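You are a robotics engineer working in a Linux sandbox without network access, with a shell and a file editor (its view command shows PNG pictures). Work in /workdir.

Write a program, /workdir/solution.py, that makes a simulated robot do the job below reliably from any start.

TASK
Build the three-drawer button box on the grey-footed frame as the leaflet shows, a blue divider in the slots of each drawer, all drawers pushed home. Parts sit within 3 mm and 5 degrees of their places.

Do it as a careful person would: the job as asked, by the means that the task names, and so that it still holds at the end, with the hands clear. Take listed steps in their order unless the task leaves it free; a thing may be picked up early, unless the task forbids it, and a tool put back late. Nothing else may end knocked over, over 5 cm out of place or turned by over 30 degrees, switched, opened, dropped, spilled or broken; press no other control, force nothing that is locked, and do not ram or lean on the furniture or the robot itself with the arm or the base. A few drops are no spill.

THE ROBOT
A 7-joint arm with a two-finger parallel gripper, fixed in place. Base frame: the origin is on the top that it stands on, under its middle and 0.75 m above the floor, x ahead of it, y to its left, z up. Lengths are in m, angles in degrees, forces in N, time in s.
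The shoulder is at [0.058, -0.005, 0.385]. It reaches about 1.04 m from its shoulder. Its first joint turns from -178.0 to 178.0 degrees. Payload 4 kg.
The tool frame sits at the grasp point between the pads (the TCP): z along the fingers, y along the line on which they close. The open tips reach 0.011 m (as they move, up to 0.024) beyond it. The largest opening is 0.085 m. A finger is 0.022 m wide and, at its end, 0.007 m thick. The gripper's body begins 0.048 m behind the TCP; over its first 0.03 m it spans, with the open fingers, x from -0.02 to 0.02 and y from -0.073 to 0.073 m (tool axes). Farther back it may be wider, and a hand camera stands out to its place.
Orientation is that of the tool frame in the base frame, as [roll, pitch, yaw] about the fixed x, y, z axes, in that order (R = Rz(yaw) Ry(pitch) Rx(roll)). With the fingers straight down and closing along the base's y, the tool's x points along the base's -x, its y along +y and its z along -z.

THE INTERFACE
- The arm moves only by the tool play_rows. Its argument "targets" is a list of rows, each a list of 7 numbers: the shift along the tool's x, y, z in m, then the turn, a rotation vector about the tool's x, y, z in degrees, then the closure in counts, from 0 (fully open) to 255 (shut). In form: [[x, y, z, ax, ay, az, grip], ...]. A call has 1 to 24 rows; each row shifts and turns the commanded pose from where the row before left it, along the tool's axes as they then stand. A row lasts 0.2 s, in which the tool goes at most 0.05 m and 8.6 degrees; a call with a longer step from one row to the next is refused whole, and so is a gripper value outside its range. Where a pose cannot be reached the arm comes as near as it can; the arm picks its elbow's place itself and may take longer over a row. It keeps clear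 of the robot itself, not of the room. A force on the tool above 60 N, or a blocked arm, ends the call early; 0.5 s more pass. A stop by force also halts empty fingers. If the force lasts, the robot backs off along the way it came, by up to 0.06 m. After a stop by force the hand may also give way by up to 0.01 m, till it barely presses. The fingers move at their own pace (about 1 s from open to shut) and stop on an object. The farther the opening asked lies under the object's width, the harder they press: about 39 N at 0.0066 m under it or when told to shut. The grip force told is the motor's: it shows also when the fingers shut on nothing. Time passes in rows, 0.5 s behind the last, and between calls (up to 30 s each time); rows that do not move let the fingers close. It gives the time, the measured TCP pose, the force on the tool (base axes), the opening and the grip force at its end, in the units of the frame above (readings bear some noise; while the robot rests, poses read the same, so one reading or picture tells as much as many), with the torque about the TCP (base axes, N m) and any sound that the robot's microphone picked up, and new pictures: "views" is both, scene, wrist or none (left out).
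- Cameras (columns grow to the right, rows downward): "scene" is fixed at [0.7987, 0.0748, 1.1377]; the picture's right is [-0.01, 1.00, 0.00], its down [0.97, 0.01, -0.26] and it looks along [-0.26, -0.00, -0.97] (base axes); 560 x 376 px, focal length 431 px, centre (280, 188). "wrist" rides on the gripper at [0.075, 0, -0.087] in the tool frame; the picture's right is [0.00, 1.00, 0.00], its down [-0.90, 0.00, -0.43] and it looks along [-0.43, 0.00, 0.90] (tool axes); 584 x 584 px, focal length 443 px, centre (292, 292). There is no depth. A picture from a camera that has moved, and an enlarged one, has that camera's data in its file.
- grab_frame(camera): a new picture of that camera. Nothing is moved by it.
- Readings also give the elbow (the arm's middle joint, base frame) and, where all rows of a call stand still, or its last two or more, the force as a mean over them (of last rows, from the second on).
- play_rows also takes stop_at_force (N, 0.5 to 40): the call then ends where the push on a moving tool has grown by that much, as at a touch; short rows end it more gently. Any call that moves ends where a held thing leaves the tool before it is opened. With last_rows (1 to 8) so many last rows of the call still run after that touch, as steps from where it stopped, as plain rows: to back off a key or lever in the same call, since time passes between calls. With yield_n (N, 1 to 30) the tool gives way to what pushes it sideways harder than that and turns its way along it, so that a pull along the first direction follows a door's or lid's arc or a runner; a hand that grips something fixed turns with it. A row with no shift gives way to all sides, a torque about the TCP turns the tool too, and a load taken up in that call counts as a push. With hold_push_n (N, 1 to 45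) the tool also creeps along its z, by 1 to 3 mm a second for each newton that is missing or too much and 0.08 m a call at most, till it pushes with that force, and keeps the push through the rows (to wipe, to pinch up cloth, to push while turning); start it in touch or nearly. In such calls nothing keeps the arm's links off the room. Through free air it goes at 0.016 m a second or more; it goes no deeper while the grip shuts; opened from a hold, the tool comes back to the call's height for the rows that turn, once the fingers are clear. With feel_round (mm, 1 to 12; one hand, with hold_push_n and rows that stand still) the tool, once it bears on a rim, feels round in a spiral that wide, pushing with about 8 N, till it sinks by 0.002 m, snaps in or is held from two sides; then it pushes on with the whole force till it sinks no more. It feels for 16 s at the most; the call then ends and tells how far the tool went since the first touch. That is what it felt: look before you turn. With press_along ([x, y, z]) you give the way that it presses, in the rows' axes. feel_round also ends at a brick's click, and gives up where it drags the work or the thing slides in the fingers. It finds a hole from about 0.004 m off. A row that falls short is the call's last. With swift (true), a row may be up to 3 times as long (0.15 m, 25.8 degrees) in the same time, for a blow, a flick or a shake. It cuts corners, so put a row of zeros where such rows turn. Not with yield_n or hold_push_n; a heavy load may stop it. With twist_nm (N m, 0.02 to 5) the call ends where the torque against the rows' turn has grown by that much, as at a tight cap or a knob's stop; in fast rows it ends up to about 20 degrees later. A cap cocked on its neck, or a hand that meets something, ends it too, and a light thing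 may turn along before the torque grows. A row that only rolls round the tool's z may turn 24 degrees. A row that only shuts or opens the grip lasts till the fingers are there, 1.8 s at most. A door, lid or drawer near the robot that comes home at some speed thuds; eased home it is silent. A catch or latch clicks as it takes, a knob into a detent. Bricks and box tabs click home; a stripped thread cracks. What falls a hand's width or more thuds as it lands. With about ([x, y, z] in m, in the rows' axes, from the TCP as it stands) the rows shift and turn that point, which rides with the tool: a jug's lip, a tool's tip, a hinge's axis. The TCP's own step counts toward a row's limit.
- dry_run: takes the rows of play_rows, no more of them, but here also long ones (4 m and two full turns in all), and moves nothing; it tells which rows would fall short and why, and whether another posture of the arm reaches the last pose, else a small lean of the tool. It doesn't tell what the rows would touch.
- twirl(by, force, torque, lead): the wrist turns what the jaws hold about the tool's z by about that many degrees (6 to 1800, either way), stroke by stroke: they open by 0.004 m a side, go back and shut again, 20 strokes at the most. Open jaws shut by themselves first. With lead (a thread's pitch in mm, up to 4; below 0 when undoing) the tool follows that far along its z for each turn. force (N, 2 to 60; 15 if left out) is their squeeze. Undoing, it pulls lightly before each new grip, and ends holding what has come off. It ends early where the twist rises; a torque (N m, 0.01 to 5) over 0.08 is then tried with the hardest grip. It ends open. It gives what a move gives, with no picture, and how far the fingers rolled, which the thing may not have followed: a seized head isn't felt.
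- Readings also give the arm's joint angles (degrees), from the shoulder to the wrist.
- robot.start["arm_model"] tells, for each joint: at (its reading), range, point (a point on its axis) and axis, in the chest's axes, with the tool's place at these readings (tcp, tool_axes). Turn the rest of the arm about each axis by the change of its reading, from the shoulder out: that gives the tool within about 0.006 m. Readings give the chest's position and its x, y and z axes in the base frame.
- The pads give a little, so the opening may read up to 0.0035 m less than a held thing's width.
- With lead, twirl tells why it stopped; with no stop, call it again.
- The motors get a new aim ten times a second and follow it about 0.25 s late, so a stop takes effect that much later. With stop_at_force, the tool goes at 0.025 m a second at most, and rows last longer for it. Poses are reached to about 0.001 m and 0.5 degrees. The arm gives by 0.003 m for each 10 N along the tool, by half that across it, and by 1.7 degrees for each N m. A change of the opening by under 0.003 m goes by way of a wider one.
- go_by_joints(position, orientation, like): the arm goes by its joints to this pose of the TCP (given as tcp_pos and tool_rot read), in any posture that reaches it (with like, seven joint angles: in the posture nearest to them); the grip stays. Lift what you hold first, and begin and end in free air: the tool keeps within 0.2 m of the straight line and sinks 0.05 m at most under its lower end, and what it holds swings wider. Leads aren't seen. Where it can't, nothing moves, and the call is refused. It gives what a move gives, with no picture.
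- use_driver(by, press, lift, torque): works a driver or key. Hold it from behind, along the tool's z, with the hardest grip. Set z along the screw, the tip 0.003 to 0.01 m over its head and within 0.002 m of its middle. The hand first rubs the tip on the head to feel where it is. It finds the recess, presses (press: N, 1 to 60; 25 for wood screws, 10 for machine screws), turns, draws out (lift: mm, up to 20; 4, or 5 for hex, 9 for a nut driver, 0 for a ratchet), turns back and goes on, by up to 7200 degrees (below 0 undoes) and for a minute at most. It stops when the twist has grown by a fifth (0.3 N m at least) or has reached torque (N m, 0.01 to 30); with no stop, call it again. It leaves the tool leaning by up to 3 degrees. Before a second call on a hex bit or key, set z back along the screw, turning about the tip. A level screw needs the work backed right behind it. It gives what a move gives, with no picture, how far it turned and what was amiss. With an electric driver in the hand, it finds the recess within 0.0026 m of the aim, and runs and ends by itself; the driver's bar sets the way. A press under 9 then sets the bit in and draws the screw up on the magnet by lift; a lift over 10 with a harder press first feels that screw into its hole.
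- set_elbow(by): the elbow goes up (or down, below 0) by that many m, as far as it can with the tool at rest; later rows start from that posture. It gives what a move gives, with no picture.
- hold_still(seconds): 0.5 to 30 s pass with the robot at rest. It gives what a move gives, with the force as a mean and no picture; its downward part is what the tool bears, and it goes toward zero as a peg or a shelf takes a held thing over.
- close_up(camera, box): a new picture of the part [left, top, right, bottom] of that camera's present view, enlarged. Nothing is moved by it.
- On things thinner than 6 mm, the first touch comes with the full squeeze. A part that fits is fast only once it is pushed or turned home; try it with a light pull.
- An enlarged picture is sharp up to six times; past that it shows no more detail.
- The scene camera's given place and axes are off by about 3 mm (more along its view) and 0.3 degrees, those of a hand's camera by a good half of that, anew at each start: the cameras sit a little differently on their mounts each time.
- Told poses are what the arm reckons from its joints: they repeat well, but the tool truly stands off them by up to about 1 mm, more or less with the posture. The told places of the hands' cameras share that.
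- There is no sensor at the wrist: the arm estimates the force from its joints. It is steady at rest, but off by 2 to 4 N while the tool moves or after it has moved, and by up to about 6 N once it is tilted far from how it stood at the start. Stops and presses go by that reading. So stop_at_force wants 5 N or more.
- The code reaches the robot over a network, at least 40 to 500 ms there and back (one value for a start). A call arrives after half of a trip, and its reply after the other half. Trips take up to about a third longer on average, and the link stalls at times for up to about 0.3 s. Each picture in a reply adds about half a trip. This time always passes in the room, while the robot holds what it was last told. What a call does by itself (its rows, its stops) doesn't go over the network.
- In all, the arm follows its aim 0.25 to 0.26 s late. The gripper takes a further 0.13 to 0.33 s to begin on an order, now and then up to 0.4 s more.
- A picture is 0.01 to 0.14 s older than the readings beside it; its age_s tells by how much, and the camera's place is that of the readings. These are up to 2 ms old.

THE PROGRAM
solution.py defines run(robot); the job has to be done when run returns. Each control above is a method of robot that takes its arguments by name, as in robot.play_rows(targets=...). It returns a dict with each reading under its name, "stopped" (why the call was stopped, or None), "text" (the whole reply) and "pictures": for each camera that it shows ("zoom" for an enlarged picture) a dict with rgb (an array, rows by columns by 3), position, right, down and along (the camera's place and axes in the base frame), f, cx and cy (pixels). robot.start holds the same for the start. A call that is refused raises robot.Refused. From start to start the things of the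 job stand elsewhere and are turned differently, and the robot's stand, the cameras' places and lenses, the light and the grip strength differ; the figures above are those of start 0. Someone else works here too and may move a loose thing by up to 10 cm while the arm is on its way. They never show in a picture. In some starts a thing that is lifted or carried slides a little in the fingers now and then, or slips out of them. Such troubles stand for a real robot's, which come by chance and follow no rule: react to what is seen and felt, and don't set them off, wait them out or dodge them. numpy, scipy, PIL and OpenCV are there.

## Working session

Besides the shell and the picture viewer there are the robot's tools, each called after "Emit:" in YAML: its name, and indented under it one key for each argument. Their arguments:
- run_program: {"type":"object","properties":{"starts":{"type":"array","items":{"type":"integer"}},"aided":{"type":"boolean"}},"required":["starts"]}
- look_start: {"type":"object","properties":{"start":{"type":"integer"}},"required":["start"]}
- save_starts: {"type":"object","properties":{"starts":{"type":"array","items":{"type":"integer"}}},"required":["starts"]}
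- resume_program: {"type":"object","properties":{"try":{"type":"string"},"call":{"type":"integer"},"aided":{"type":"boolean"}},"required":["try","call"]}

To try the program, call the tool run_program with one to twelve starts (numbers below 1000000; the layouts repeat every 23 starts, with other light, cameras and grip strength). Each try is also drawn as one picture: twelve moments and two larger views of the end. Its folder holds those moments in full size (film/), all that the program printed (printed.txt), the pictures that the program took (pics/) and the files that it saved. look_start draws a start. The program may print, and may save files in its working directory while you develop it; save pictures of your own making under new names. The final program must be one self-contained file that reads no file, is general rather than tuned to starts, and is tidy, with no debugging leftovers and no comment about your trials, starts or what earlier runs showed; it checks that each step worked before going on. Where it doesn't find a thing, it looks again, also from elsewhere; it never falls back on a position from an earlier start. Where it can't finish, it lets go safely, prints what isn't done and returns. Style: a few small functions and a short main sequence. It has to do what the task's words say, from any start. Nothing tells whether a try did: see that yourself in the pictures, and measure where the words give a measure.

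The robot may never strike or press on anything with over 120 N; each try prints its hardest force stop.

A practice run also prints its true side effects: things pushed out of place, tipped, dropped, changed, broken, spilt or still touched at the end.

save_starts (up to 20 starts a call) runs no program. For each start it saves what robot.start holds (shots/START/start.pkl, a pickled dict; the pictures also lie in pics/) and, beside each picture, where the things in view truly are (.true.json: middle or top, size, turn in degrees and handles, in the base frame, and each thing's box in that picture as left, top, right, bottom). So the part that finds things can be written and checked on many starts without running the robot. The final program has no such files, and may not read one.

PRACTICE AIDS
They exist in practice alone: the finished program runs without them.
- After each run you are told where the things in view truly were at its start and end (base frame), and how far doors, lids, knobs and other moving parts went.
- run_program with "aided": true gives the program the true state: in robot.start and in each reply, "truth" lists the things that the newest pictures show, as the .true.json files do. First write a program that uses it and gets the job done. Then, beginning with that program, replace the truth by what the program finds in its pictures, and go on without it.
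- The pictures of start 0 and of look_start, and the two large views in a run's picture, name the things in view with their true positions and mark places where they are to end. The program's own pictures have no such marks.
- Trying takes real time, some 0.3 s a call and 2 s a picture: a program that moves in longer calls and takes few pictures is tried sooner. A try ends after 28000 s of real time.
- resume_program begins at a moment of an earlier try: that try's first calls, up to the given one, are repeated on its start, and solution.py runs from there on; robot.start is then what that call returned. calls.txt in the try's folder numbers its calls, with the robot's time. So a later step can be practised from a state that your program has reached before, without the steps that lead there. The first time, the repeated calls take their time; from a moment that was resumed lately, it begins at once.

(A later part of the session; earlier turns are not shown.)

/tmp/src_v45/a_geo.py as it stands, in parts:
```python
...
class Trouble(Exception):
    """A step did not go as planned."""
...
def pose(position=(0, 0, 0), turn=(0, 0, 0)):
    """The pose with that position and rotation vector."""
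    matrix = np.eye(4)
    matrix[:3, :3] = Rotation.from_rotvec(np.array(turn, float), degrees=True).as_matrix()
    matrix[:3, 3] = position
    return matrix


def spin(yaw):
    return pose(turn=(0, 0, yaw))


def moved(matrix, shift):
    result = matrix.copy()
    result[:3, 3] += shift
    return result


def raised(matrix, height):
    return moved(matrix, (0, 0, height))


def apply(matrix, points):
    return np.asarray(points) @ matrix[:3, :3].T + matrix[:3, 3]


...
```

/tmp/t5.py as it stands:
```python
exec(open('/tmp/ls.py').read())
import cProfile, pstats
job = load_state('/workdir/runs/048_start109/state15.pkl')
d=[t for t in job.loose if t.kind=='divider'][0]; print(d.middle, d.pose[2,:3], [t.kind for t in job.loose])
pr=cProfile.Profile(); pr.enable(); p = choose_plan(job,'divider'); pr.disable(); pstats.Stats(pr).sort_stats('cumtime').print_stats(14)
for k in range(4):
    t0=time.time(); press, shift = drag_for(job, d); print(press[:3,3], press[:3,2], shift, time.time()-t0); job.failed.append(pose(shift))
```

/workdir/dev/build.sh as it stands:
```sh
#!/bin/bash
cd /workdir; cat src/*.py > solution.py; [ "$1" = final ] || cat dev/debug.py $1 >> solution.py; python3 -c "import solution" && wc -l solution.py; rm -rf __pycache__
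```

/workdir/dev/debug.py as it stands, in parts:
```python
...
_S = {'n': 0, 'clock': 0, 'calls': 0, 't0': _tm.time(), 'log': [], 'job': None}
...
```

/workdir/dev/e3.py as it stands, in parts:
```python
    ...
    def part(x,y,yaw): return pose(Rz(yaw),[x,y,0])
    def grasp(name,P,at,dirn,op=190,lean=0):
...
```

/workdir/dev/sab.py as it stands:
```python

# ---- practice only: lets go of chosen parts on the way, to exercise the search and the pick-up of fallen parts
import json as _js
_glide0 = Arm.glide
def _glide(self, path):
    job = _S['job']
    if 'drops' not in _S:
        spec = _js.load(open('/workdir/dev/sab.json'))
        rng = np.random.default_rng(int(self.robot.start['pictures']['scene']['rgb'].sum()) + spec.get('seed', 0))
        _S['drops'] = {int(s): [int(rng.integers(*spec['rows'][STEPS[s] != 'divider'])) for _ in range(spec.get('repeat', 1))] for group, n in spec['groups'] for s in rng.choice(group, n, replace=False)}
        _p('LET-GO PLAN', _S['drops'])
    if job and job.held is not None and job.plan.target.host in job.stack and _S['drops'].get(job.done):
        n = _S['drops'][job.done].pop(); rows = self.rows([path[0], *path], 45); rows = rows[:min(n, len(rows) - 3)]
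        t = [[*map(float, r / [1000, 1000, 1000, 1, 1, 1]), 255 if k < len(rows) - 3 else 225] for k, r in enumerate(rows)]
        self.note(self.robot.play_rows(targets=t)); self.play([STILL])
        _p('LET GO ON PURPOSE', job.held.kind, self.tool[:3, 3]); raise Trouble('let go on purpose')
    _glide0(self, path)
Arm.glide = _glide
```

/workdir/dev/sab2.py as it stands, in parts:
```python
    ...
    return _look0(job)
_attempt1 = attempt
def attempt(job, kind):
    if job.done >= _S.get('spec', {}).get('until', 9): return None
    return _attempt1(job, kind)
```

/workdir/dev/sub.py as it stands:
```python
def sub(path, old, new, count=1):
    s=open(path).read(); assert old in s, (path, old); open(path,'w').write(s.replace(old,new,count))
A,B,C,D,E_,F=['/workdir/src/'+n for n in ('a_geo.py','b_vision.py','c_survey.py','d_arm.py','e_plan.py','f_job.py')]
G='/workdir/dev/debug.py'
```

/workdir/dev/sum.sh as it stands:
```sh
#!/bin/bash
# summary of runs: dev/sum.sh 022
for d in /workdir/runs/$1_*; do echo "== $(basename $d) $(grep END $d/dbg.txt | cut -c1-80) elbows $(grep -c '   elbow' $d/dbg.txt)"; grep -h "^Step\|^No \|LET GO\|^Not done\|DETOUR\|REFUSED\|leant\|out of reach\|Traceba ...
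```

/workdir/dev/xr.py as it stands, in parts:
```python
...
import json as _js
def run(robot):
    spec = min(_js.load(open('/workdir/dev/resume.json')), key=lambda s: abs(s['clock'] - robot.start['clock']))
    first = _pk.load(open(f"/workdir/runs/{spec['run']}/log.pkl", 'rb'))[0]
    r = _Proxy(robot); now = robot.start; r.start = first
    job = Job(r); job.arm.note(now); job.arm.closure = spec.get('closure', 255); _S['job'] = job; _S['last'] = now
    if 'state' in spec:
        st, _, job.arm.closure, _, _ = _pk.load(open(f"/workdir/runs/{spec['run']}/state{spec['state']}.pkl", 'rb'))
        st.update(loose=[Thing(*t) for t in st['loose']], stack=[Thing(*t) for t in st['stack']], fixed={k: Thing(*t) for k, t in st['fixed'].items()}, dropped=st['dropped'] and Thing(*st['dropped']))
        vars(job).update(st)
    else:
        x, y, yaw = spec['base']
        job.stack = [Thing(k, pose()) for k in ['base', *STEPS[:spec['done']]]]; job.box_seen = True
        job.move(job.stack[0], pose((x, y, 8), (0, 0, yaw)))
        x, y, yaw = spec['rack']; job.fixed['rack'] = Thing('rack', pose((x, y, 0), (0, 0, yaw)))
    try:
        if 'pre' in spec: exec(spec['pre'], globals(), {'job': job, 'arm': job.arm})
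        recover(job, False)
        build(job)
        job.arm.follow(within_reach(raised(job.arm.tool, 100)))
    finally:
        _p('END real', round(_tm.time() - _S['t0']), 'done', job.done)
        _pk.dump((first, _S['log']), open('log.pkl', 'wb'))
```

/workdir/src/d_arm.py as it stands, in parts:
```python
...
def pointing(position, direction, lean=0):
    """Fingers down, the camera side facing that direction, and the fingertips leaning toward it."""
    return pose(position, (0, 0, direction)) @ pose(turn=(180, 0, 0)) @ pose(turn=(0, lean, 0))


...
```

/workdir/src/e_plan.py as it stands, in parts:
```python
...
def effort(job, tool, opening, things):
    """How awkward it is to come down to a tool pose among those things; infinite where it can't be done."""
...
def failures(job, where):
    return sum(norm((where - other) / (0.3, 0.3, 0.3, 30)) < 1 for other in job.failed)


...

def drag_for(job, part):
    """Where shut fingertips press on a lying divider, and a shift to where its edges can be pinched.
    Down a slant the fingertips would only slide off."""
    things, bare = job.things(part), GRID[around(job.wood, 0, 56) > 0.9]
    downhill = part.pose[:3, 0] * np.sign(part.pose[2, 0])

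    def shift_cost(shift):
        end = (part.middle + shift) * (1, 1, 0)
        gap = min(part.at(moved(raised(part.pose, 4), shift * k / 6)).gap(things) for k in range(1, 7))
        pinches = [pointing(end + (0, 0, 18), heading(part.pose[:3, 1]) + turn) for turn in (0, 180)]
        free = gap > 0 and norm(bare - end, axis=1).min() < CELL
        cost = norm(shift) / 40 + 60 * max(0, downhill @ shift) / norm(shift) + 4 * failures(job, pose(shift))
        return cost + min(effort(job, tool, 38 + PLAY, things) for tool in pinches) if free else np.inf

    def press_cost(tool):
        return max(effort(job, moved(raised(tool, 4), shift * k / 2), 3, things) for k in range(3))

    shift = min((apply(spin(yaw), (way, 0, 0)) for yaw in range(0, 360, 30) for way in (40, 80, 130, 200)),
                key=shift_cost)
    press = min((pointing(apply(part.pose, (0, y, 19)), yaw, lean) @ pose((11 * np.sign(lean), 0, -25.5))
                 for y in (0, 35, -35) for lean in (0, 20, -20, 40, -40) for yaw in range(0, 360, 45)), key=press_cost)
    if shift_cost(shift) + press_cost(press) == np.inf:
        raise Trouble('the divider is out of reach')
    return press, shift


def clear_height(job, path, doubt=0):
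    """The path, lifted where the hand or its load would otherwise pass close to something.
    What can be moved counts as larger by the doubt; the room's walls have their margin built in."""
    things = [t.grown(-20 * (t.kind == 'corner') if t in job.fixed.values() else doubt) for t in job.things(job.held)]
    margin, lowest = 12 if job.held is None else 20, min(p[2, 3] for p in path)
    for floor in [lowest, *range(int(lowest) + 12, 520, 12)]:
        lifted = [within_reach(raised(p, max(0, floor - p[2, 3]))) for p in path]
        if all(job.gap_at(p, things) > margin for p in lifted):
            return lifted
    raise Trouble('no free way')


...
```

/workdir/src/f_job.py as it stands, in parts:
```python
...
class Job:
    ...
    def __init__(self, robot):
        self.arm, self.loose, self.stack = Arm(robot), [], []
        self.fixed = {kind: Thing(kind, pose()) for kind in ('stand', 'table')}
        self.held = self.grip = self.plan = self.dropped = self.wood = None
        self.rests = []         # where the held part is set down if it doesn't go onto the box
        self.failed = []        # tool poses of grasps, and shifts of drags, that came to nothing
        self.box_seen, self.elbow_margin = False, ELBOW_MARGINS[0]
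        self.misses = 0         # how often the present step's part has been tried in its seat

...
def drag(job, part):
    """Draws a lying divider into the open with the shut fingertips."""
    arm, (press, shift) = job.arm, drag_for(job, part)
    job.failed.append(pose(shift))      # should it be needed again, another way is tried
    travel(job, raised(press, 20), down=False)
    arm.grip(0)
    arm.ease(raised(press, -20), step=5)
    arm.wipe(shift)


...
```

```bash
cd /workdir; python3 - <<'E'
exec(open('/workdir/dev/sub.py').read())
s=open(E_).read()
a=s.index("    def press_cost(tool):"); b=s.index("def clear_height")
s=s[:a]+'''    def press_cost(tool):
        return max(effort(job, moved(raised(tool, 4), shift * k / 2), 3, things) for k in range(3))

    shifts = [apply(spin(yaw), (way, 0, 0)) for yaw in range(0, 360, 15) for way in (40, 80, 130, 200)]
    presses = [pointing(apply(part.pose, (0, y, 19)), yaw, lean) @ pose((11 * np.sign(lean), 0, -25.5))
               for y in (0, 35, -35) for lean in (0, 20, -20, 40, -40) for yaw in range(0, 360, 45)]
    for shift in sorted(shifts, key=shift_cost)[:12]:
        press = min(presses, key=press_cost)
        if shift_cost(shift) + press_cost(press) < np.inf:
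            return press, shift
    raise Trouble('the divider is out of reach')


'''+s[b:]
open(E_,'w').write(s)
E
sed -i 's/^pr=cProfile.*//' /tmp/t5.py; python3 /tmp/t5.py | cut -c1-150; sed -n '/^def make_way/,/^def attempt/p' src/f_job.py
```

```text
[431.1 226.3   5.5] [-1.   0.  -0.2] ['tray', 'divider']
[421.1 261.2  31.1] [ 0.6  0.  -0.8] [-33.6 125.6   0. ] 1.3773138523101807
[421.1 261.2  31.1] [ 0.6  0.  -0.8] [-40.   69.3   0. ] 1.3873963356018066
[421.1 261.2  31.1] [ 0.6  0.  -0.8] [-51.8 193.2   0. ] 1.3845374584197998
[421.1 261.2  31.1] [ 0.6  0.  -0.8] [-65.  112.6   0. ] 2.0459694862365723
def make_way(job, kind):
    """Where no part can be taken: tips out a divider that lies in another part, draws one out of its corner,
    or has the parts looked for anew."""
    print(f'No {kind} can be taken as things lie')
    for part in strays(job)[:1] or [t for t in job.loose if t.kind == kind]:
        if part.kind == 'divider' and holder_of(job, part):
            job.forget(part)
            tip_out(job, holder_of(job, part))
        elif part.kind == 'divider' and not part.upright:
            believed = part.pose
            sight(job, part, pointing(part.middle + (0, 0, 40), heading(part.middle - SHOULDER)))
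            if part.error(believed) < 5:
                job.forget(part)
                drag(job, part)
        else:
            job.forget(part)


def attempt(job, kind):
```

```bash
cd /workdir; python3 - <<'E'
exec(open('/workdir/dev/sub.py').read())
sub(G, '''    _S['job'] = job
    if job.held is None and job.stack:''', '''    _S['job'] = job
    if _tm.time() - _S['t0'] > _S.get('limit', 800): return None
    if job.held is None and job.stack:''')
sub('/workdir/dev/xr.py', "def run(robot):\n", "def run(robot):\n    _S['limit'] = 300\n")
E
awk 'length>120' src/*.py; dev/build.sh dev/xr.py
```

```text
1782 solution.py
```

Emit:
resume_program:
  try: "047_start109"
  call: 293

```text
start 109: the program ran to its end; ended at 850 s after 116 calls; force stops 0; side effects: none; picture: runs/049_start109/film.png
truly, at the start (base frame, m): grey-footed drawer frame middle [0.521, 0.209, 0.033], turned -179.0 degrees; white drawer frame middle [0.785, 0.395, 0.029], turned 88.0 degrees; white drawer frame middle [0.527, 0.373, 0.029], turned 86.0 degrees; white top tray middle [0.92, 0.179, 0.013], turned -9.0 degrees; frosted drawer middle [0.35, 0.142, 0.022], turned -98.0 degrees; blue divider middle [0.245, 0.202, 0.025], turned 180.0 degrees; frosted drawer middle [0.34, 0.379, 0.022], turned -154.0 degrees; blue divider middle [0.205, 0.202, 0.025], turned 180.0 degrees; frosted drawer middle [0.114, 0.368, 0.022], turned 83.0 degrees; blue divider middle [0.165, 0.202, 0.025], turned 180.0 degrees; leaflet middle [0.397, -0.084, 0.133], turned -171.0 degrees
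truly, at the end (base frame, m): grey-footed drawer frame middle [0.521, 0.202, 0.033], turned -178.0 degrees; white drawer frame middle [0.522, 0.204, 0.137], turned -178.0 degrees; white drawer frame middle [0.521, 0.204, 0.087], turned -178.0 degrees; white top tray middle [0.92, 0.179, 0.013], turned -9.0 degrees; frosted drawer middle [0.522, 0.214, 0.084], turned -178.0 degrees; frosted drawer middle [0.522, 0.214, 0.034], turned -178.0 degrees; frosted drawer middle [0.522, 0.214, 0.134], turned -178.0 degrees; blue divider middle [0.393, 0.219, 0.002], turned 6.0 degrees; leaflet middle [0.397, -0.084, 0.133], turned -171.0 degrees
No divider can be taken as things lie
No divider can be taken as things lie
No divider can be taken as things lie
No divider can be taken as things lie
No divider can be taken as things lie
No divider can be taken as things lie
No divider can be taken as things lie
No divider can be taken as things lie
Step 8: the divider lies otherwise than it seemed
```

```bash
cd /workdir; grep -v "identify\|free \| in_hand\|attempt\|survey\|sight " runs/049_start109/dbg.txt | cut -c1-200 | head -70; tail -1 runs/049_start109/dbg.txt
```

```text
[   0.0 c0] recover put_back False w 18.0
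[ 532.0 c5]    v2 fallen divider share 0.73 surplus 37 blue 0.31 mid [-391.8   19.9    1.5] low -0.1 up [-1.0, -0.0, 0.0]
[ 532.0 c6]    v3 fallen divider share 0.50 surplus -37 blue 0.00 mid [426.7 125.    8.3] low -10.1 up [-0.95, -0.29, 0.06]
[ 536.6 c8]    v5 fallen divider share 0.92 surplus 99 blue 0.84 mid [422.3 224.9  10.8] low 7.2 up [-1.0, 0.01, -0.08]
No divider can be taken as things lie
[ 549.2 c11]    v6 fallen divider share 0.75 surplus 31 blue 0.99 mid [430.8 227.   -1.4] low -3.0 up [-1.0, 0.0, -0.0]
[ 549.2 c11]    make_way error divider 16.9 [14.4 -1.7 -7.5] [-0.  -4.6 -0.6]
No divider can be taken as things lie
[ 559.1 c14]    v7 fallen divider share 0.86 surplus 47 blue 0.99 mid [431.4 226.    1.2] low -0.3 up [-1.0, 0.0, -0.0]
[ 559.1 c14]    make_way error divider 2.9 [-2.6  1.  -0.5] [ 0. -0. -0.]
[ 559.1 c14] drag [431.4 226.    1.2] up [-1.  0. -0.] along -87
[ 573.9 c18]    elbow [87.5, 39.3, 41.6, 133.8, -44.9, -11.5, 167.4]
[ 583.3 c21]    STOP stopped in row 10: the force on the tool changed by as much  [-0.5, 2.1, 2.4] [0.4226, 0.2615, 0.0324] [75.7, 65.6, 22.6, 130.1, -30.9, -34.1, 140.0]
[ 583.3 c21]    ease 183 left [ -1.   -0.5 -24.6] [0.1 0.4 0.1] F [-0.5, 2.1, 2.4]
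[ 586.9 c22]    wipe [-77.3 -20.7   0. ] went [-73.8 -20.4  -7.5] [6.1, 3.4, 11.9] [85.0, 69.9, 17.7, 138.1, -37.4, -42.0, 131.4]
[ 590.2 c24]    elbow [87.7, 41.1, 24.2, 142.8, -56.1, -27.2, 165.0]
[ 592.1 c27]    v9 fallen divider share 0.97 surplus 104 blue 0.97 mid [431.4 226.2   7. ] low 0.9 up [-0.97, 0.01, -0.22]
No divider can be taken as things lie
[ 606.6 c29]    elbow [69.5, 33.4, 16.5, 110.3, 20.0, 48.8, 54.2]
[ 613.5 c33]    v10 fallen divider share 0.88 surplus 48 blue 0.99 mid [431.5 226.2   1.1] low -0.4 up [-1.0, 0.0, 0.0]
[ 613.5 c33]    make_way error divider 10.6 [10.  -0.   1.7] [  0.1 -12.9  -0.4]
No divider can be taken as things lie
[ 623.9 c36]    v11 fallen divider share 0.86 surplus 47 blue 0.99 mid [431.4 226.2   1.1] low -0.4 up [-1.0, 0.0, -0.0]
[ 623.9 c36]    make_way error divider 0.1 [ 0. -0.  0.] [-0.1  0.   0. ]
[ 623.9 c36] drag [431.4 226.2   1.1] up [-1.  0. -0.] along -87
[ 639.4 c40]    elbow [89.3, 40.3, 43.7, 134.0, -39.8, -10.9, 161.9]
[ 647.3 c42]    STOP stopped in row 10: the force on the tool changed by as much  [-1.6, 1.6, 2.5] [0.4223, 0.2606, 0.0325] [75.8, 65.3, 23.4, 130.0, -29.5, -32.8, 139.1]
[ 647.3 c42]    ease 184 left [ -0.7   0.6 -24.8] [-0.  -0.2  0.1] F [-1.6, 1.6, 2.5]
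[ 650.9 c43]    wipe [-77.3  20.7   0. ] went [-74.   19.4  -7.3] [6.9, -1.5, 12.4] [91.0, 67.8, 23.0, 131.6, -41.5, -29.5, 135.3]
[ 654.4 c45]    elbow [99.2, 44.0, 36.5, 136.4, -65.1, -15.3, 172.2]
[ 656.3 c48]    v13 fallen divider share 0.97 surplus 113 blue 0.97 mid [431.3 226.6   6.6] low 0.3 up [-0.97, 0.01, -0.22]
No divider can be taken as things lie
[ 670.6 c50]    elbow [68.0, 34.9, 13.2, 106.3, 19.6, 51.6, 53.0]
[ 677.5 c54]    v14 fallen divider share 0.89 surplus 49 blue 0.99 mid [431.6 226.4   0.9] low -0.7 up [-1.0, 0.0, 0.0]
[ 677.5 c54]    make_way error divider 10.6 [9.9 0.1 1.4] [ -0.2 -12.9  -0.6]
No divider can be taken as things lie
[ 688.3 c57]    v15 fallen divider share 0.87 surplus 47 blue 0.99 mid [431.4 226.2   1.1] low -0.5 up [-1.0, 0.0, 0.0]
[ 688.3 c57]    make_way error divider 0.4 [-0.2  0.2  0.2] [-0. -0.  0.]
[ 688.3 c57] drag [431.4 226.2   1.1] up [-1.  0.  0.] along -87
[ 703.7 c61]    elbow [90.2, 40.9, 44.9, 134.0, -36.2, -10.5, 158.2]
[ 711.6 c63]    STOP stopped in row 10: the force on the tool changed by as much  [0.0, 2.0, 2.6] [0.4209, 0.2605, 0.032] [76.5, 65.9, 23.6, 130.2, -29.7, -33.4, 138.4]
[ 711.6 c63]    ease 183 left [  0.7   0.6 -24.3] [0.  0.3 0.2] F [0.0, 2.0, 2.6]
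[ 715.1 c64]    wipe [-56.6  56.6   0. ] went [-52.5  53.3  -6.9] [3.7, -4.3, 9.9] [92.7, 67.8, 28.1, 125.2, -43.1, -21.3, 139.1]
[ 718.9 c66]    elbow [104.7, 49.6, 48.6, 129.7, -62.1, -3.3, 169.8]
[ 720.8 c69]    v17 fallen divider share 0.89 surplus 95 blue 0.97 mid [432.4 226.5   5.6] low -1.1 up [-0.97, 0.02, -0.23]
No divider can be taken as things lie
[ 735.1 c71]    elbow [62.1, 37.1, 4.6, 101.0, 24.3, 56.0, 48.9]
[ 741.9 c75]    v18 fallen divider share 0.85 surplus 88 blue 0.99 mid [431.  226.7   6. ] low -1.1 up [-0.97, 0.03, -0.22]
[ 741.9 c75]    make_way error divider 2.0 [-0.6 -0.5  1.2] [-0.7 -0.4  0.4]
[ 741.9 c75] drag [431.  226.7   6. ] up [-1.   0.  -0.2] along -87
[ 748.9 c77]    elbow [71.0, 30.9, 23.8, 133.1, -66.8, -13.7, 20.8]
[ 758.2 c80]    STOP stopped in row 11: the force on the tool changed by as much  [-1.5, 2.2, 2.9] [0.4214, 0.261, 0.0324] [62.2, 62.8, 5.5, 129.5, -45.1, -43.6, -18.7]
[ 758.2 c80]    ease 183 left [ -0.    0.7 -20.7] [0.2 0.1 0.2] F [-1.5, 2.2, 2.9]
[ 762.5 c81]    wipe [-33.6 125.6   0. ] went [-31.6 123.2  -7.2] [1.0, -5.7, 12.7] [79.4, 63.8, 11.1, 111.2, -80.3, -29.6, 6.2]
[ 766.4 c85]    v20 fallen divider share 0.97 surplus 81 blue 0.98 mid [425.1 228.7   2. ] low 0.4 up [-1.0, 0.0, -0.0]
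No divider can be taken as things lie
[ 766.4 c85] park (0, 0)
[ 791.3 c90]    v21 fallen divider share 0.97 surplus 85 blue 0.98 mid [425.3 228.    1.7] low 0.1 up [-1.0, 0.0, 0.0]
[ 791.3 c90]    make_way error divider 0.9 [ 0.2  0.7 -0.2] [ 0.1 -0.1  0.2]
[ 791.3 c90] drag [425.3 228.    1.7] up [-1.  0.  0.] along -87
[ 798.1 c92]    elbow [72.3, 33.7, 23.7, 134.0, -57.9, -15.3, 9.1]
[ 807.0 c95]    STOP stopped in row 9: the force on the tool changed by as much a [0.3, 0.7, 2.5] [0.4153, 0.2625, 0.0282] [65.1, 63.8, 7.5, 129.6, -44.6, -42.7, -21.8]
[ 807.0 c95]    ease 172 left [ -0.    0.5 -20. ] [ 0.2 -0.1  0.2] F [0.3, 0.7, 2.5]
[ 810.0 c96]    wipe [-38.6 -10.4   0. ] went [-35.4  -9.4  -0.4] [3.6, 1.9, 13.8] [68.8, 65.7, 4.8, 133.8, -47.0, -48.0, -26.7]
[ 813.9 c100]    v23 fallen divider share 0.93 surplus 1 blue 0.00 mid [464.9 193.8 -19.9] low -51.0 up [-0.43, 0.26, 0.87]
[ 816.5 c102]    v25 fallen divider share 0.88 surplus 44 blue 0.60 mid [383.5 218.3  14.7] low -2.9 up [-0.96, 0.29, -0.03]
[ 816.5 c103]    v26 fallen divider share 0.69 surplus 25 blue 0.03 mid [-92.1 181.4  40.4] low -9.5 up [-0.5, 0.76, 0.42]
[ 816.5 c104]    v27 fallen divider share 0.83 surplus 69 blue 0.00 mid [-27.8 -45.9 -69.6] low -123.0 up [-0.26, -0.78, 0.57]
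[ 816.5 c104] park (0, 25)
[ 832.5 c107]    v28 find_leaflet leaflet share 1.00 n 218 d [-6.   0.2  1.8] [0.41, 0.31, -0.52] [372.9   6.8   1.5] yaw -170.60 tilt -0.01,-28.29
[ 850.3 c116] END real 328 done 7
```

```bash
cd /workdir; python3 - <<'E'
exec(open('/workdir/dev/sub.py').read())
sub(E_, "4 * failures(job, pose(shift))", "4 * failures(job, course_of(shift))")
sub(E_, '''def drag_for(job, part):''', '''def course_of(shift):
    return pose(30 * shift / norm(shift))


def drag_for(job, part):''')
sub(F, "job.failed.append(pose(shift))      #", "job.failed.append(course_of(shift))     #")
sub(F, "and shifts of drags", "and courses of drags")
s=open('dev/sab.py').read().replace('def _glide(self, path):','def _glide(self, path, things=()):').replace('_glide0(self, path)','_glide0(self, path, things)')
s=s.replace("job.plan.target.host in job.stack and ", "not job.plan.grasp.dip and job.plan.grasp.width < 5 and ")
s+='''_attempt1 = attempt
def attempt(job, kind):
    _S['limit'] = 330
    if job.done >= 2: return None
    return _attempt1(job, kind)
'''
open('dev/sab3.py','w').write(s)
E
echo '{"groups":[[[1],1]],"rows":[[6,16],[7,20]],"repeat":1,"seed":5}' > dev/sab.json; awk 'length>120' src/*.py; dev/build.sh dev/sab3.py
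```

```text
1783 solution.py
```

Emit:
run_program:
  starts: [3,26,0,1,2,4,17,21,16,9]

```text
start 3: the program ran to its end; ended at 259 s after 106 calls; force stops 0; side effects: none; picture: runs/050_start3/film.png
truly, at the start (base frame, m): grey-footed drawer frame middle [0.428, 0.248, 0.033], turned 158.0 degrees; white drawer frame middle [0.298, 0.115, 0.029], turned 35.0 degrees; white drawer frame middle [0.484, 0.016, 0.029], turned 16.0 degrees; white top tray middle [0.29, -0.166, 0.013], turned 97.0 degrees; frosted drawer middle [0.565, 0.429, 0.022], turned 55.0 degrees; blue divider middle [0.677, 0.462, 0.025], turned 45.0 degrees; frosted drawer middle [0.702, 0.293, 0.022], turned -145.0 degrees; blue divider middle [0.705, 0.49, 0.025], turned 45.0 degrees; frosted drawer middle [0.629, 0.143, 0.022], turned 58.0 degrees; blue divider middle [0.733, 0.518, 0.025], turned 45.0 degrees; leaflet middle [0.404, 0.594, 0.133], turned 39.0 degrees
truly, at the end (base frame, m): grey-footed drawer frame middle [0.427, 0.247, 0.033], turned 158.0 degrees; white drawer frame middle [0.298, 0.115, 0.029], turned 35.0 degrees; white drawer frame middle [0.484, 0.016, 0.029], turned 16.0 degrees; white top tray middle [0.29, -0.166, 0.013], turned 97.0 degrees; frosted drawer middle [0.431, 0.258, 0.034], turned 158.0 degrees; blue divider middle [0.542, 0.362, 0.002], turned 107.0 degrees; frosted drawer middle [0.774, 0.309, 0.022], turned -146.0 degrees; blue divider middle [0.427, 0.25, 0.034], turned -22.0 degrees; frosted drawer middle [0.629, 0.143, 0.022], turned 58.0 degrees; blue divider middle [0.733, 0.518, 0.025], turned 45.0 degrees; leaflet middle [0.404, 0.594, 0.133], turned 39.0 degrees
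Step 1: the drawer is not where it was
Step 2: let go on purpose
Not done: frame, drawer, divider, frame, drawer, divider, tray

start 26: the program ran to its end; ended at 205 s after 98 calls; force stops 0; side effects: none; picture: runs/050_start26/film.png
truly, at the start (base frame, m): grey-footed drawer frame middle [0.428, 0.248, 0.033], turned 158.0 degrees; white drawer frame middle [0.298, 0.115, 0.029], turned 35.0 degrees; white drawer frame middle [0.484, 0.016, 0.029], turned 16.0 degrees; white top tray middle [0.29, -0.166, 0.013], turned 97.0 degrees; frosted drawer middle [0.565, 0.429, 0.022], turned 55.0 degrees; blue divider middle [0.677, 0.462, 0.025], turned 45.0 degrees; frosted drawer middle [0.702, 0.293, 0.022], turned -145.0 degrees; blue divider middle [0.705, 0.49, 0.025], turned 45.0 degrees; frosted drawer middle [0.629, 0.143, 0.022], turned 58.0 degrees; blue divider middle [0.733, 0.518, 0.025], turned 45.0 degrees; leaflet middle [0.404, 0.594, 0.133], turned 39.0 degrees
truly, at the end (base frame, m): grey-footed drawer frame middle [0.427, 0.246, 0.033], turned 158.0 degrees; white drawer frame middle [0.298, 0.115, 0.029], turned 35.0 degrees; white drawer frame middle [0.484, 0.016, 0.029], turned 16.0 degrees; white top tray middle [0.29, -0.166, 0.013], turned 97.0 degrees; frosted drawer middle [0.565, 0.429, 0.022], turned 55.0 degrees; blue divider middle [0.479, 0.35, 0.002], turned -172.0 degrees; frosted drawer middle [0.431, 0.257, 0.034], turned 158.0 degrees; blue divider middle [0.428, 0.248, 0.034], turned -22.0 degrees; frosted drawer middle [0.629, 0.143, 0.022], turned 58.0 degrees; blue divider middle [0.733, 0.518, 0.025], turned 45.0 degrees; leaflet middle [0.404, 0.594, 0.133], turned 39.0 degrees
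Step 2: let go on purpose
Not done: frame, drawer, divider, frame, drawer, divider, tray

start 0: the program ran to its end; ended at 180 s after 96 calls; force stops 0; side effects: none; picture: runs/050_start0/film.png
truly, at the start (base frame, m): grey-footed drawer frame middle [0.453, 0.131, 0.033], turned -33.0 degrees; white drawer frame middle [0.282, 0.015, 0.029], turned 152.0 degrees; white drawer frame middle [0.251, -0.193, 0.029], turned 133.0 degrees; white top tray middle [0.077, -0.293, 0.013], turned -152.0 degrees; frosted drawer middle [0.649, 0.378, 0.022], turned -132.0 degrees; blue divider middle [0.535, 0.25, 0.025], turned 45.0 degrees; frosted drawer middle [0.565, -0.033, 0.022], turned -59.0 degrees; blue divider middle [0.564, 0.278, 0.025], turned 45.0 degrees; frosted drawer middle [0.709, 0.15, 0.022], turned 7.0 degrees; blue divider middle [0.592, 0.306, 0.025], turned 45.0 degrees
truly, at the end (base frame, m): grey-footed drawer frame middle [0.453, 0.131, 0.033], turned -33.0 degrees; white drawer frame middle [0.282, 0.015, 0.029], turned 152.0 degrees; white drawer frame middle [0.251, -0.193, 0.029], turned 133.0 degrees; white top tray middle [0.077, -0.293, 0.013], turned -152.0 degrees; frosted drawer middle [0.649, 0.378, 0.022], turned -132.0 degrees; blue divider middle [0.5, 0.209, 0.002], turned 115.0 degrees; frosted drawer middle [0.565, -0.033, 0.022], turned -59.0 degrees; blue divider middle [0.452, 0.129, 0.034], turned -33.0 degrees; frosted drawer middle [0.447, 0.121, 0.034], turned -33.0 degrees; blue divider middle [0.592, 0.306, 0.025], turned 45.0 degrees; leaflet middle [0.29, 0.372, 0.133], turned 57.0 degrees
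Step 2: let go on purpose
Step 2: stopped in row 7: the held thing left the tool; the commanded pose is now the measured one
Not done: frame, drawer, divider, frame, drawer, divider, tray

start 1: the program ran to its end; ended at 167 s after 92 calls; force stops 0; side effects: none; picture: runs/050_start1/film.png
truly, at the start (base frame, m): grey-footed drawer frame middle [0.436, 0.053, 0.033], turned 73.0 degrees; white drawer frame middle [0.24, 0.14, 0.029], turned -22.0 degrees; white drawer frame middle [0.398, -0.147, 0.029], turned 79.0 degrees; white top tray middle [0.208, -0.122, 0.013], turned 109.0 degrees; frosted drawer middle [0.607, 0.013, 0.022], turned 175.0 degrees; blue divider middle [0.705, 0.048, 0.025], turned 0.0 degrees; frosted drawer middle [0.632, -0.165, 0.022], turned 81.0 degrees; blue divider middle [0.745, 0.048, 0.025], turned 0.0 degrees; frosted drawer middle [0.909, -0.061, 0.022], turned 72.0 degrees; blue divider middle [0.785, 0.048, 0.025], turned 0.0 degrees
truly, at the end (base frame, m): grey-footed drawer frame middle [0.436, 0.054, 0.033], turned 73.0 degrees; white drawer frame middle [0.24, 0.14, 0.029], turned -22.0 degrees; white drawer frame middle [0.398, -0.147, 0.029], turned 79.0 degrees; white top tray middle [0.208, -0.122, 0.013], turned 109.0 degrees; frosted drawer middle [0.447, 0.05, 0.034], turned 73.0 degrees; blue divider middle [0.438, 0.053, 0.034], turned -107.0 degrees; frosted drawer middle [0.632, -0.165, 0.022], turned 81.0 degrees; blue divider middle [0.745, 0.048, 0.025], turned 0.0 degrees; frosted drawer middle [0.909, -0.061, 0.022], turned 72.0 degrees; blue divider middle [0.785, 0.048, 0.025], turned 0.0 degrees; leaflet middle [0.595, 0.314, 0.133], turned 6.0 degrees
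Step 2: let go on purpose
Not done: frame, drawer, divider, frame, drawer, divider, tray

start 2: the program ran to its end; ended at 166 s after 85 calls; force stops 0; side effects: none; picture: runs/050_start2/film.png
truly, at the start (base frame, m): grey-footed drawer frame middle [0.519, -0.045, 0.033], turned -134.0 degrees; white drawer frame middle [0.302, 0.006, 0.029], turned -41.0 degrees; white drawer frame middle [0.378, -0.176, 0.029], turned -67.0 degrees; white top tray middle [0.216, -0.307, 0.013], turned -157.0 degrees; frosted drawer middle [0.467, 0.221, 0.022], turned 143.0 degrees; blue divider middle [0.571, 0.285, 0.025], turned 45.0 degrees; frosted drawer middle [0.636, 0.06, 0.022], turned 49.0 degrees; blue divider middle [0.599, 0.313, 0.025], turned 45.0 degrees; frosted drawer middle [0.751, 0.202, 0.022], turned 61.0 degrees; blue divider middle [0.627, 0.342, 0.025], turned 45.0 degrees; leaflet middle [0.27, 0.344, 0.133], turned 60.0 degrees
truly, at the end (base frame, m): grey-footed drawer frame middle [0.52, -0.046, 0.033], turned -133.0 degrees; white drawer frame middle [0.302, 0.006, 0.029], turned -41.0 degrees; white drawer frame middle [0.378, -0.176, 0.029], turned -67.0 degrees; white top tray middle [0.216, -0.307, 0.013], turned -157.0 degrees; frosted drawer middle [0.511, -0.038, 0.034], turned -134.0 degrees; blue divider middle [0.571, 0.285, 0.025], turned 45.0 degrees; frosted drawer middle [0.636, 0.06, 0.022], turned 49.0 degrees; blue divider middle [0.518, -0.044, 0.034], turned 46.0 degrees; frosted drawer middle [0.751, 0.202, 0.022], turned 61.0 degrees; blue divider middle [0.509, 0.104, 0.002], turned -118.0 degrees
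Step 2: let go on purpose
Not done: frame, drawer, divider, frame, drawer, divider, tray

start 4: the program ran to its end; ended at 228 s after 118 calls; force stops 0; side effects: none; picture: runs/050_start4/film.png
truly, at the start (base frame, m): grey-footed drawer frame middle [0.392, 0.12, 0.033], turned -108.0 degrees; white drawer frame middle [0.268, -0.062, 0.029], turned 17.0 degrees; white drawer frame middle [0.437, -0.124, 0.029], turned 44.0 degrees; white top tray middle [0.146, -0.268, 0.013], turned -76.0 degrees; frosted drawer middle [0.493, 0.265, 0.022], turned 50.0 degrees; blue divider middle [0.606, 0.32, 0.025], turned 45.0 degrees; frosted drawer middle [0.653, 0.133, 0.022], turned 52.0 degrees; blue divider middle [0.634, 0.349, 0.025], turned 45.0 degrees; frosted drawer middle [0.789, 0.265, 0.022], turned 100.0 degrees; blue divider middle [0.663, 0.377, 0.025], turned 45.0 degrees
truly, at the end (base frame, m): grey-footed drawer frame middle [0.393, 0.119, 0.033], turned -109.0 degrees; white drawer frame middle [0.268, -0.062, 0.029], turned 17.0 degrees; white drawer frame middle [0.437, -0.124, 0.029], turned 44.0 degrees; white top tray middle [0.146, -0.268, 0.013], turned -76.0 degrees; frosted drawer middle [0.493, 0.267, 0.024], turned 49.0 degrees; blue divider middle [0.528, 0.281, 0.002], turned -18.0 degrees; frosted drawer middle [0.382, 0.123, 0.034], turned -109.0 degrees; blue divider middle [0.391, 0.121, 0.034], turned 72.0 degrees; frosted drawer middle [0.789, 0.265, 0.022], turned 100.0 degrees; blue divider middle [0.663, 0.377, 0.025], turned 45.0 degrees; leaflet middle [0.293, 0.393, 0.133], turned 48.0 degrees
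Step 2: let go on purpose
No divider can be taken as things lie
Not done: frame, drawer, divider, frame, drawer, divider, tray

start 17: the program ran to its end; ended at 144 s after 77 calls; force stops 0; side effects: none; picture: runs/050_start17/film.png
truly, at the start (base frame, m): grey-footed drawer frame middle [0.521, 0.209, 0.033], turned -179.0 degrees; white drawer frame middle [0.785, 0.395, 0.029], turned 88.0 degrees; white drawer frame middle [0.527, 0.373, 0.029], turned 86.0 degrees; white top tray middle [0.92, 0.179, 0.013], turned -9.0 degrees; frosted drawer middle [0.35, 0.142, 0.022], turned -98.0 degrees; blue divider middle [0.245, 0.202, 0.025], turned 180.0 degrees; frosted drawer middle [0.34, 0.379, 0.022], turned -154.0 degrees; blue divider middle [0.205, 0.202, 0.025], turned 180.0 degrees; frosted drawer middle [0.114, 0.368, 0.022], turned 83.0 degrees; blue divider middle [0.165, 0.202, 0.025], turned 180.0 degrees; leaflet middle [0.397, -0.084, 0.133], turned -171.0 degrees
truly, at the end (base frame, m): grey-footed drawer frame middle [0.521, 0.207, 0.033], turned -179.0 degrees; white drawer frame middle [0.785, 0.395, 0.029], turned 88.0 degrees; white drawer frame middle [0.527, 0.373, 0.029], turned 86.0 degrees; white top tray middle [0.92, 0.179, 0.013], turned -9.0 degrees; frosted drawer middle [0.35, 0.142, 0.022], turned -98.0 degrees; blue divider middle [0.394, 0.23, 0.006], turned -179.0 degrees; frosted drawer middle [0.522, 0.219, 0.034], turned -179.0 degrees; blue divider middle [0.522, 0.21, 0.034], turned -179.0 degrees; frosted drawer middle [0.114, 0.368, 0.022], turned 83.0 degrees; blue divider middle [0.165, 0.202, 0.025], turned 180.0 degrees; leaflet middle [0.397, -0.084, 0.133], turned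 -171.0 degrees
Step 2: let go on purpose
Not done: frame, drawer, divider, frame, drawer, divider, tray

start 21: the program ran to its end; ended at 208 s after 115 calls; force stops 0; side effects: none; picture: runs/050_start21/film.png
truly, at the start (base frame, m): grey-footed drawer frame middle [0.577, 0.236, 0.033], turned 172.0 degrees; white drawer frame middle [0.748, 0.24, 0.029], turned 93.0 degrees; white drawer frame middle [0.564, 0.399, 0.029], turned 169.0 degrees; white top tray middle [0.973, 0.209, 0.013], turned 43.0 degrees; frosted drawer middle [0.342, 0.156, 0.022], turned 100.0 degrees; blue divider middle [0.245, 0.202, 0.025], turned -180.0 degrees; frosted drawer middle [0.384, 0.367, 0.022], turned -103.0 degrees; blue divider middle [0.205, 0.202, 0.025], turned -180.0 degrees; frosted drawer middle [0.186, 0.375, 0.022], turned 135.0 degrees; blue divider middle [0.165, 0.202, 0.025], turned -180.0 degrees; leaflet middle [0.459, -0.078, 0.133], turned 172.0 degrees
truly, at the end (base frame, m): grey-footed drawer frame middle [0.575, 0.235, 0.033], turned 172.0 degrees; white drawer frame middle [0.748, 0.24, 0.029], turned 93.0 degrees; white drawer frame middle [0.564, 0.399, 0.029], turned 169.0 degrees; white top tray middle [0.973, 0.209, 0.013], turned 43.0 degrees; frosted drawer middle [0.342, 0.156, 0.022], turned 100.0 degrees; blue divider middle [0.575, 0.238, 0.034], turned 172.0 degrees; frosted drawer middle [0.576, 0.247, 0.034], turned 172.0 degrees; blue divider middle [0.274, 0.287, 0.002], turned 174.0 degrees; frosted drawer middle [0.186, 0.375, 0.022], turned 135.0 degrees; blue divider middle [0.165, 0.202, 0.025], turned -180.0 degrees; leaflet middle [0.459, -0.078, 0.133], turned 172.0 degrees
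Step 2: let go on purpose
Step 2: the divider lies otherwise than it seemed
Step 2: the divider is not in its place
Not done: frame, drawer, divider, frame, drawer, divider, tray

start 16: the program ran to its end; ended at 275 s after 124 calls; force stops 0; side effects: none; picture: runs/050_start16/film.png
truly, at the start (base frame, m): grey-footed drawer frame middle [0.531, 0.178, 0.033], turned 10.0 degrees; white drawer frame middle [0.723, 0.218, 0.029], turned 74.0 degrees; white drawer frame middle [0.658, 0.386, 0.029], turned -177.0 degrees; white top tray middle [0.936, 0.2, 0.013], turned -140.0 degrees; frosted drawer middle [0.347, 0.193, 0.022], turned 179.0 degrees; blue divider middle [0.245, 0.202, 0.025], turned 180.0 degrees; frosted drawer middle [0.45, 0.365, 0.022], turned 28.0 degrees; blue divider middle [0.205, 0.202, 0.025], turned 180.0 degrees; frosted drawer middle [0.146, 0.36, 0.022], turned 137.0 degrees; blue divider middle [0.165, 0.202, 0.025], turned 180.0 degrees; leaflet middle [0.454, -0.037, 0.133], turned 174.0 degrees
truly, at the end (base frame, m): grey-footed drawer frame middle [0.531, 0.18, 0.033], turned 10.0 degrees; white drawer frame middle [0.723, 0.218, 0.029], turned 74.0 degrees; white drawer frame middle [0.658, 0.386, 0.029], turned -177.0 degrees; white top tray middle [0.936, 0.2, 0.013], turned -140.0 degrees; frosted drawer middle [0.348, 0.193, 0.022], turned 179.0 degrees; blue divider middle [0.698, -0.102, 0.002], turned 2.0 degrees; frosted drawer middle [0.45, 0.365, 0.022], turned 28.0 degrees; blue divider middle [0.532, 0.178, 0.034], turned 10.0 degrees; frosted drawer middle [0.533, 0.168, 0.034], turned 10.0 degrees; blue divider middle [0.165, 0.202, 0.025], turned 180.0 degrees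; leaflet middle [0.454, -0.037, 0.133], turned 174.0 degrees
Step 2: let go on purpose
No divider can be taken as things lie
Not done: frame, drawer, divider, frame, drawer, divider, tray

start 9: the program ran to its end; ended at 345 s after 182 calls; force stops 0; side effects: none; picture: runs/050_start9/film.png
truly, at the start (base frame, m): grey-footed drawer frame middle [0.275, 0.317, 0.033], turned -72.0 degrees; white drawer frame middle [0.266, 0.133, 0.029], turned -10.0 degrees; white drawer frame middle [0.452, 0.216, 0.029], turned 101.0 degrees; white top tray middle [0.29, -0.051, 0.013], turned 68.0 degrees; frosted drawer middle [0.266, 0.503, 0.022], turned 111.0 degrees; blue divider middle [0.252, 0.655, 0.025], turned 90.0 degrees; frosted drawer middle [0.44, 0.515, 0.022], turned -18.0 degrees; blue divider middle [0.252, 0.695, 0.025], turned 90.0 degrees; frosted drawer middle [0.394, 0.743, 0.022], turned -9.0 degrees; blue divider middle [0.252, 0.735, 0.025], turned 90.0 degrees; leaflet middle [0.022, 0.611, 0.133], turned 99.0 degrees
truly, at the end (base frame, m): grey-footed drawer frame middle [0.275, 0.317, 0.033], turned -72.0 degrees; white drawer frame middle [0.266, 0.133, 0.029], turned -10.0 degrees; white drawer frame middle [0.452, 0.216, 0.029], turned 101.0 degrees; white top tray middle [0.29, -0.051, 0.013], turned 68.0 degrees; frosted drawer middle [0.262, 0.5, 0.024], turned 112.0 degrees; blue divider middle [0.284, 0.48, 0.002], turned 101.0 degrees; frosted drawer middle [0.263, 0.313, 0.034], turned -72.0 degrees; blue divider middle [0.272, 0.317, 0.034], turned 108.0 degrees; frosted drawer middle [0.394, 0.743, 0.022], turned -9.0 degrees; blue divider middle [0.252, 0.735, 0.025], turned 90.0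 degrees; leaflet middle [0.022, 0.611, 0.133], turned 99.0 degrees
Step 2: let go on purpose
No divider can be taken as things lie
Step 2: the fingers met something on the way to the drawer
No divider can be taken as things lie
Not done: frame, drawer, divider, frame, drawer, divider, tray
```

```bash
cd /workdir; dev/sum.sh 050 | cut -c1-200; grep -c park runs/050*/dbg.txt
```

```text
== 050_start0 [ 179.8 c96] END real 214 done 2 elbows 2
[ 103.2 c51] LET GO ON PURPOSE divider [481.8 172.6 138.1]
Step 2: let go on purpose
Step 2: stopped in row 7: the held thing left the tool
Not done: frame, drawer, divider, frame, drawer, divider, tray
== 050_start1 [ 166.7 c92] END real 211 done 2 elbows 3
[   1.2 c2] REFUSED go_by_joints it found no way there; nothing moved
[ 111.5 c59] LET GO ON PURPOSE divider [615.2  50.7 137.3]
Step 2: let go on purpose
Not done: frame, drawer, divider, frame, drawer, divider, tray
== 050_start16 [ 274.4 c124] END real 302 done 2 elbows 1
[ 115.1 c51] LET GO ON PURPOSE divider [344.9 194.9 139.7]
Step 2: let go on purpose
No divider can be taken as things lie
[ 122.6 c57] fetch drawer [347.9 183.   -2. ] yaw 179.09 tilt -0.04,0.10 at [53.5 -9.9 44.7] down [-0.  -0.7 -0.7] roll 0 w 3 dip 0 cost 11.6 DETOUR to [347.9 183.   -2. ] yaw 179.09 tilt -0.04,0.10
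[ 163.1 c74] REFUSED go_by_joints it found no way there; nothing moved
Not done: frame, drawer, divider, frame, drawer, divider, tray
== 050_start17 [ 143.8 c77] END real 184 done 2 elbows 0
[  92.4 c46] LET GO ON PURPOSE divider [418.5 211.5 139.5]
Step 2: let go on purpose
Not done: frame, drawer, divider, frame, drawer, divider, tray
== 050_start2 [ 166.4 c85] END real 205 done 2 elbows 3
[ 110.7 c54] LET GO ON PURPOSE divider [547.3  52.  139.3]
Step 2: let go on purpose
Not done: frame, drawer, divider, frame, drawer, divider, tray
== 050_start21 [ 207.8 c115] END real 246 done 2 elbows 1
[ 100.4 c50] LET GO ON PURPOSE divider [276.3 211.9 140.4]
Step 2: let go on purpose
Step 2: the divider lies otherwise than it seemed
Step 2: the divider is not in its place
Not done: frame, drawer, divider, frame, drawer, divider, tray
== 050_start26 [ 205.1 c98] END real 233 done 2 elbows 1
[ 103.0 c50] LET GO ON PURPOSE divider [501.7 311.7 146.1]
Step 2: let go on purpose
[ 109.5 c56] fetch divider [698.9 487.6   6. ] yaw 45.07 tilt 0.00,0.00 at [ 0.  0. 48.] down [ 0.2  0.2 -0.9] roll 20 w 3 dip 0 cost 19.5 DETOUR to [668. 300.   0.] yaw 0.00 tilt 0.00,0.00
Not done: frame, drawer, divider, frame, drawer, divider, tray
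== 050_start3 [ 259.1 c106] END real 297 done 2 elbows 1
Step 1: the drawer is not where it was
[ 131.4 c56] LET GO ON PURPOSE divider [500.6 311.2 144.8]
Step 2: let go on purpose
[ 139.0 c62] fetch divider [705.8 490.6   6. ] yaw 44.72 tilt 0.00,0.00 at [ 0.  0. 48.] down [ 0.2  0.2 -0.9] roll 20 w 3 dip 0 cost 21.9 DETOUR to [172. 412.   0.] yaw -135.00 tilt 0.00,0.00
Not done: frame, drawer, divider, frame, drawer, divider, tray
== 050_start4 [ 228.2 c118] END real 263 done 2 elbows 2
[ 103.9 c51] LET GO ON PURPOSE divider [463.  186.7 137.2]
Step 2: let go on purpose
No divider can be taken as things lie
[ 110.0 c57] fetch drawer [485.9 272.   -0.8] yaw 49.63 tilt 0.10,0.11 at [53.5 -9.9 44.7] down [-0.5  0.5 -0.7] roll 0 w 3 dip 0 cost 10.3 DETOUR to [485.9 272.   -0.8] yaw 49.63 tilt 0.10,0.11
[ 145.4 c75] REFUSED go_by_joints it found no way there; nothing moved
Not done: frame, drawer, divider, frame, drawer, divider, tray
== 050_start9 [ 345.3 c182] END real 379 done 2 elbows 3
[ 103.8 c54] LET GO ON PURPOSE divider [265.4 417.3 139.3]
Step 2: let go on purpose
No divider can be taken as things lie
[ 110.2 c60] fetch drawer [256.5 499.    0. ] yaw 111.28 tilt 0.03,0.47 at [-17.   56.5  46.3] down [ 0.2 -0.5 -0.9] roll 0 w 3 dip 0 cost 12.9 DETOUR to [256.5 499.    0. ] yaw 111.28 tilt 0.03,0.47
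Step 2: the fingers met something on the way to the drawer
No divider can be taken as things lie
[ 129.5 c71] fetch drawer [258.2 498.1   0.3] yaw 111.48 tilt -0.53,-0.03 at [-53.5  -7.   46.3] down [-0.5 -0.2 -0.9] roll 0 w 3 dip 0 cost 13.6 DETOUR to [258.2 498.1   0.3] yaw 111.48 tilt -0.53,-0
[ 165.8 c89] REFUSED go_by_joints it found no way there; nothing moved
Not done: frame, drawer, divider, frame, drawer, divider, tray
runs/050_start0/dbg.txt:1
runs/050_start1/dbg.txt:1
runs/050_start16/dbg.txt:1
runs/050_start17/dbg.txt:1
runs/050_start2/dbg.txt:1
runs/050_start21/dbg.txt:1
runs/050_start26/dbg.txt:1
runs/050_start3/dbg.txt:1
runs/050_start4/dbg.txt:1
runs/050_start9/dbg.txt:6
```

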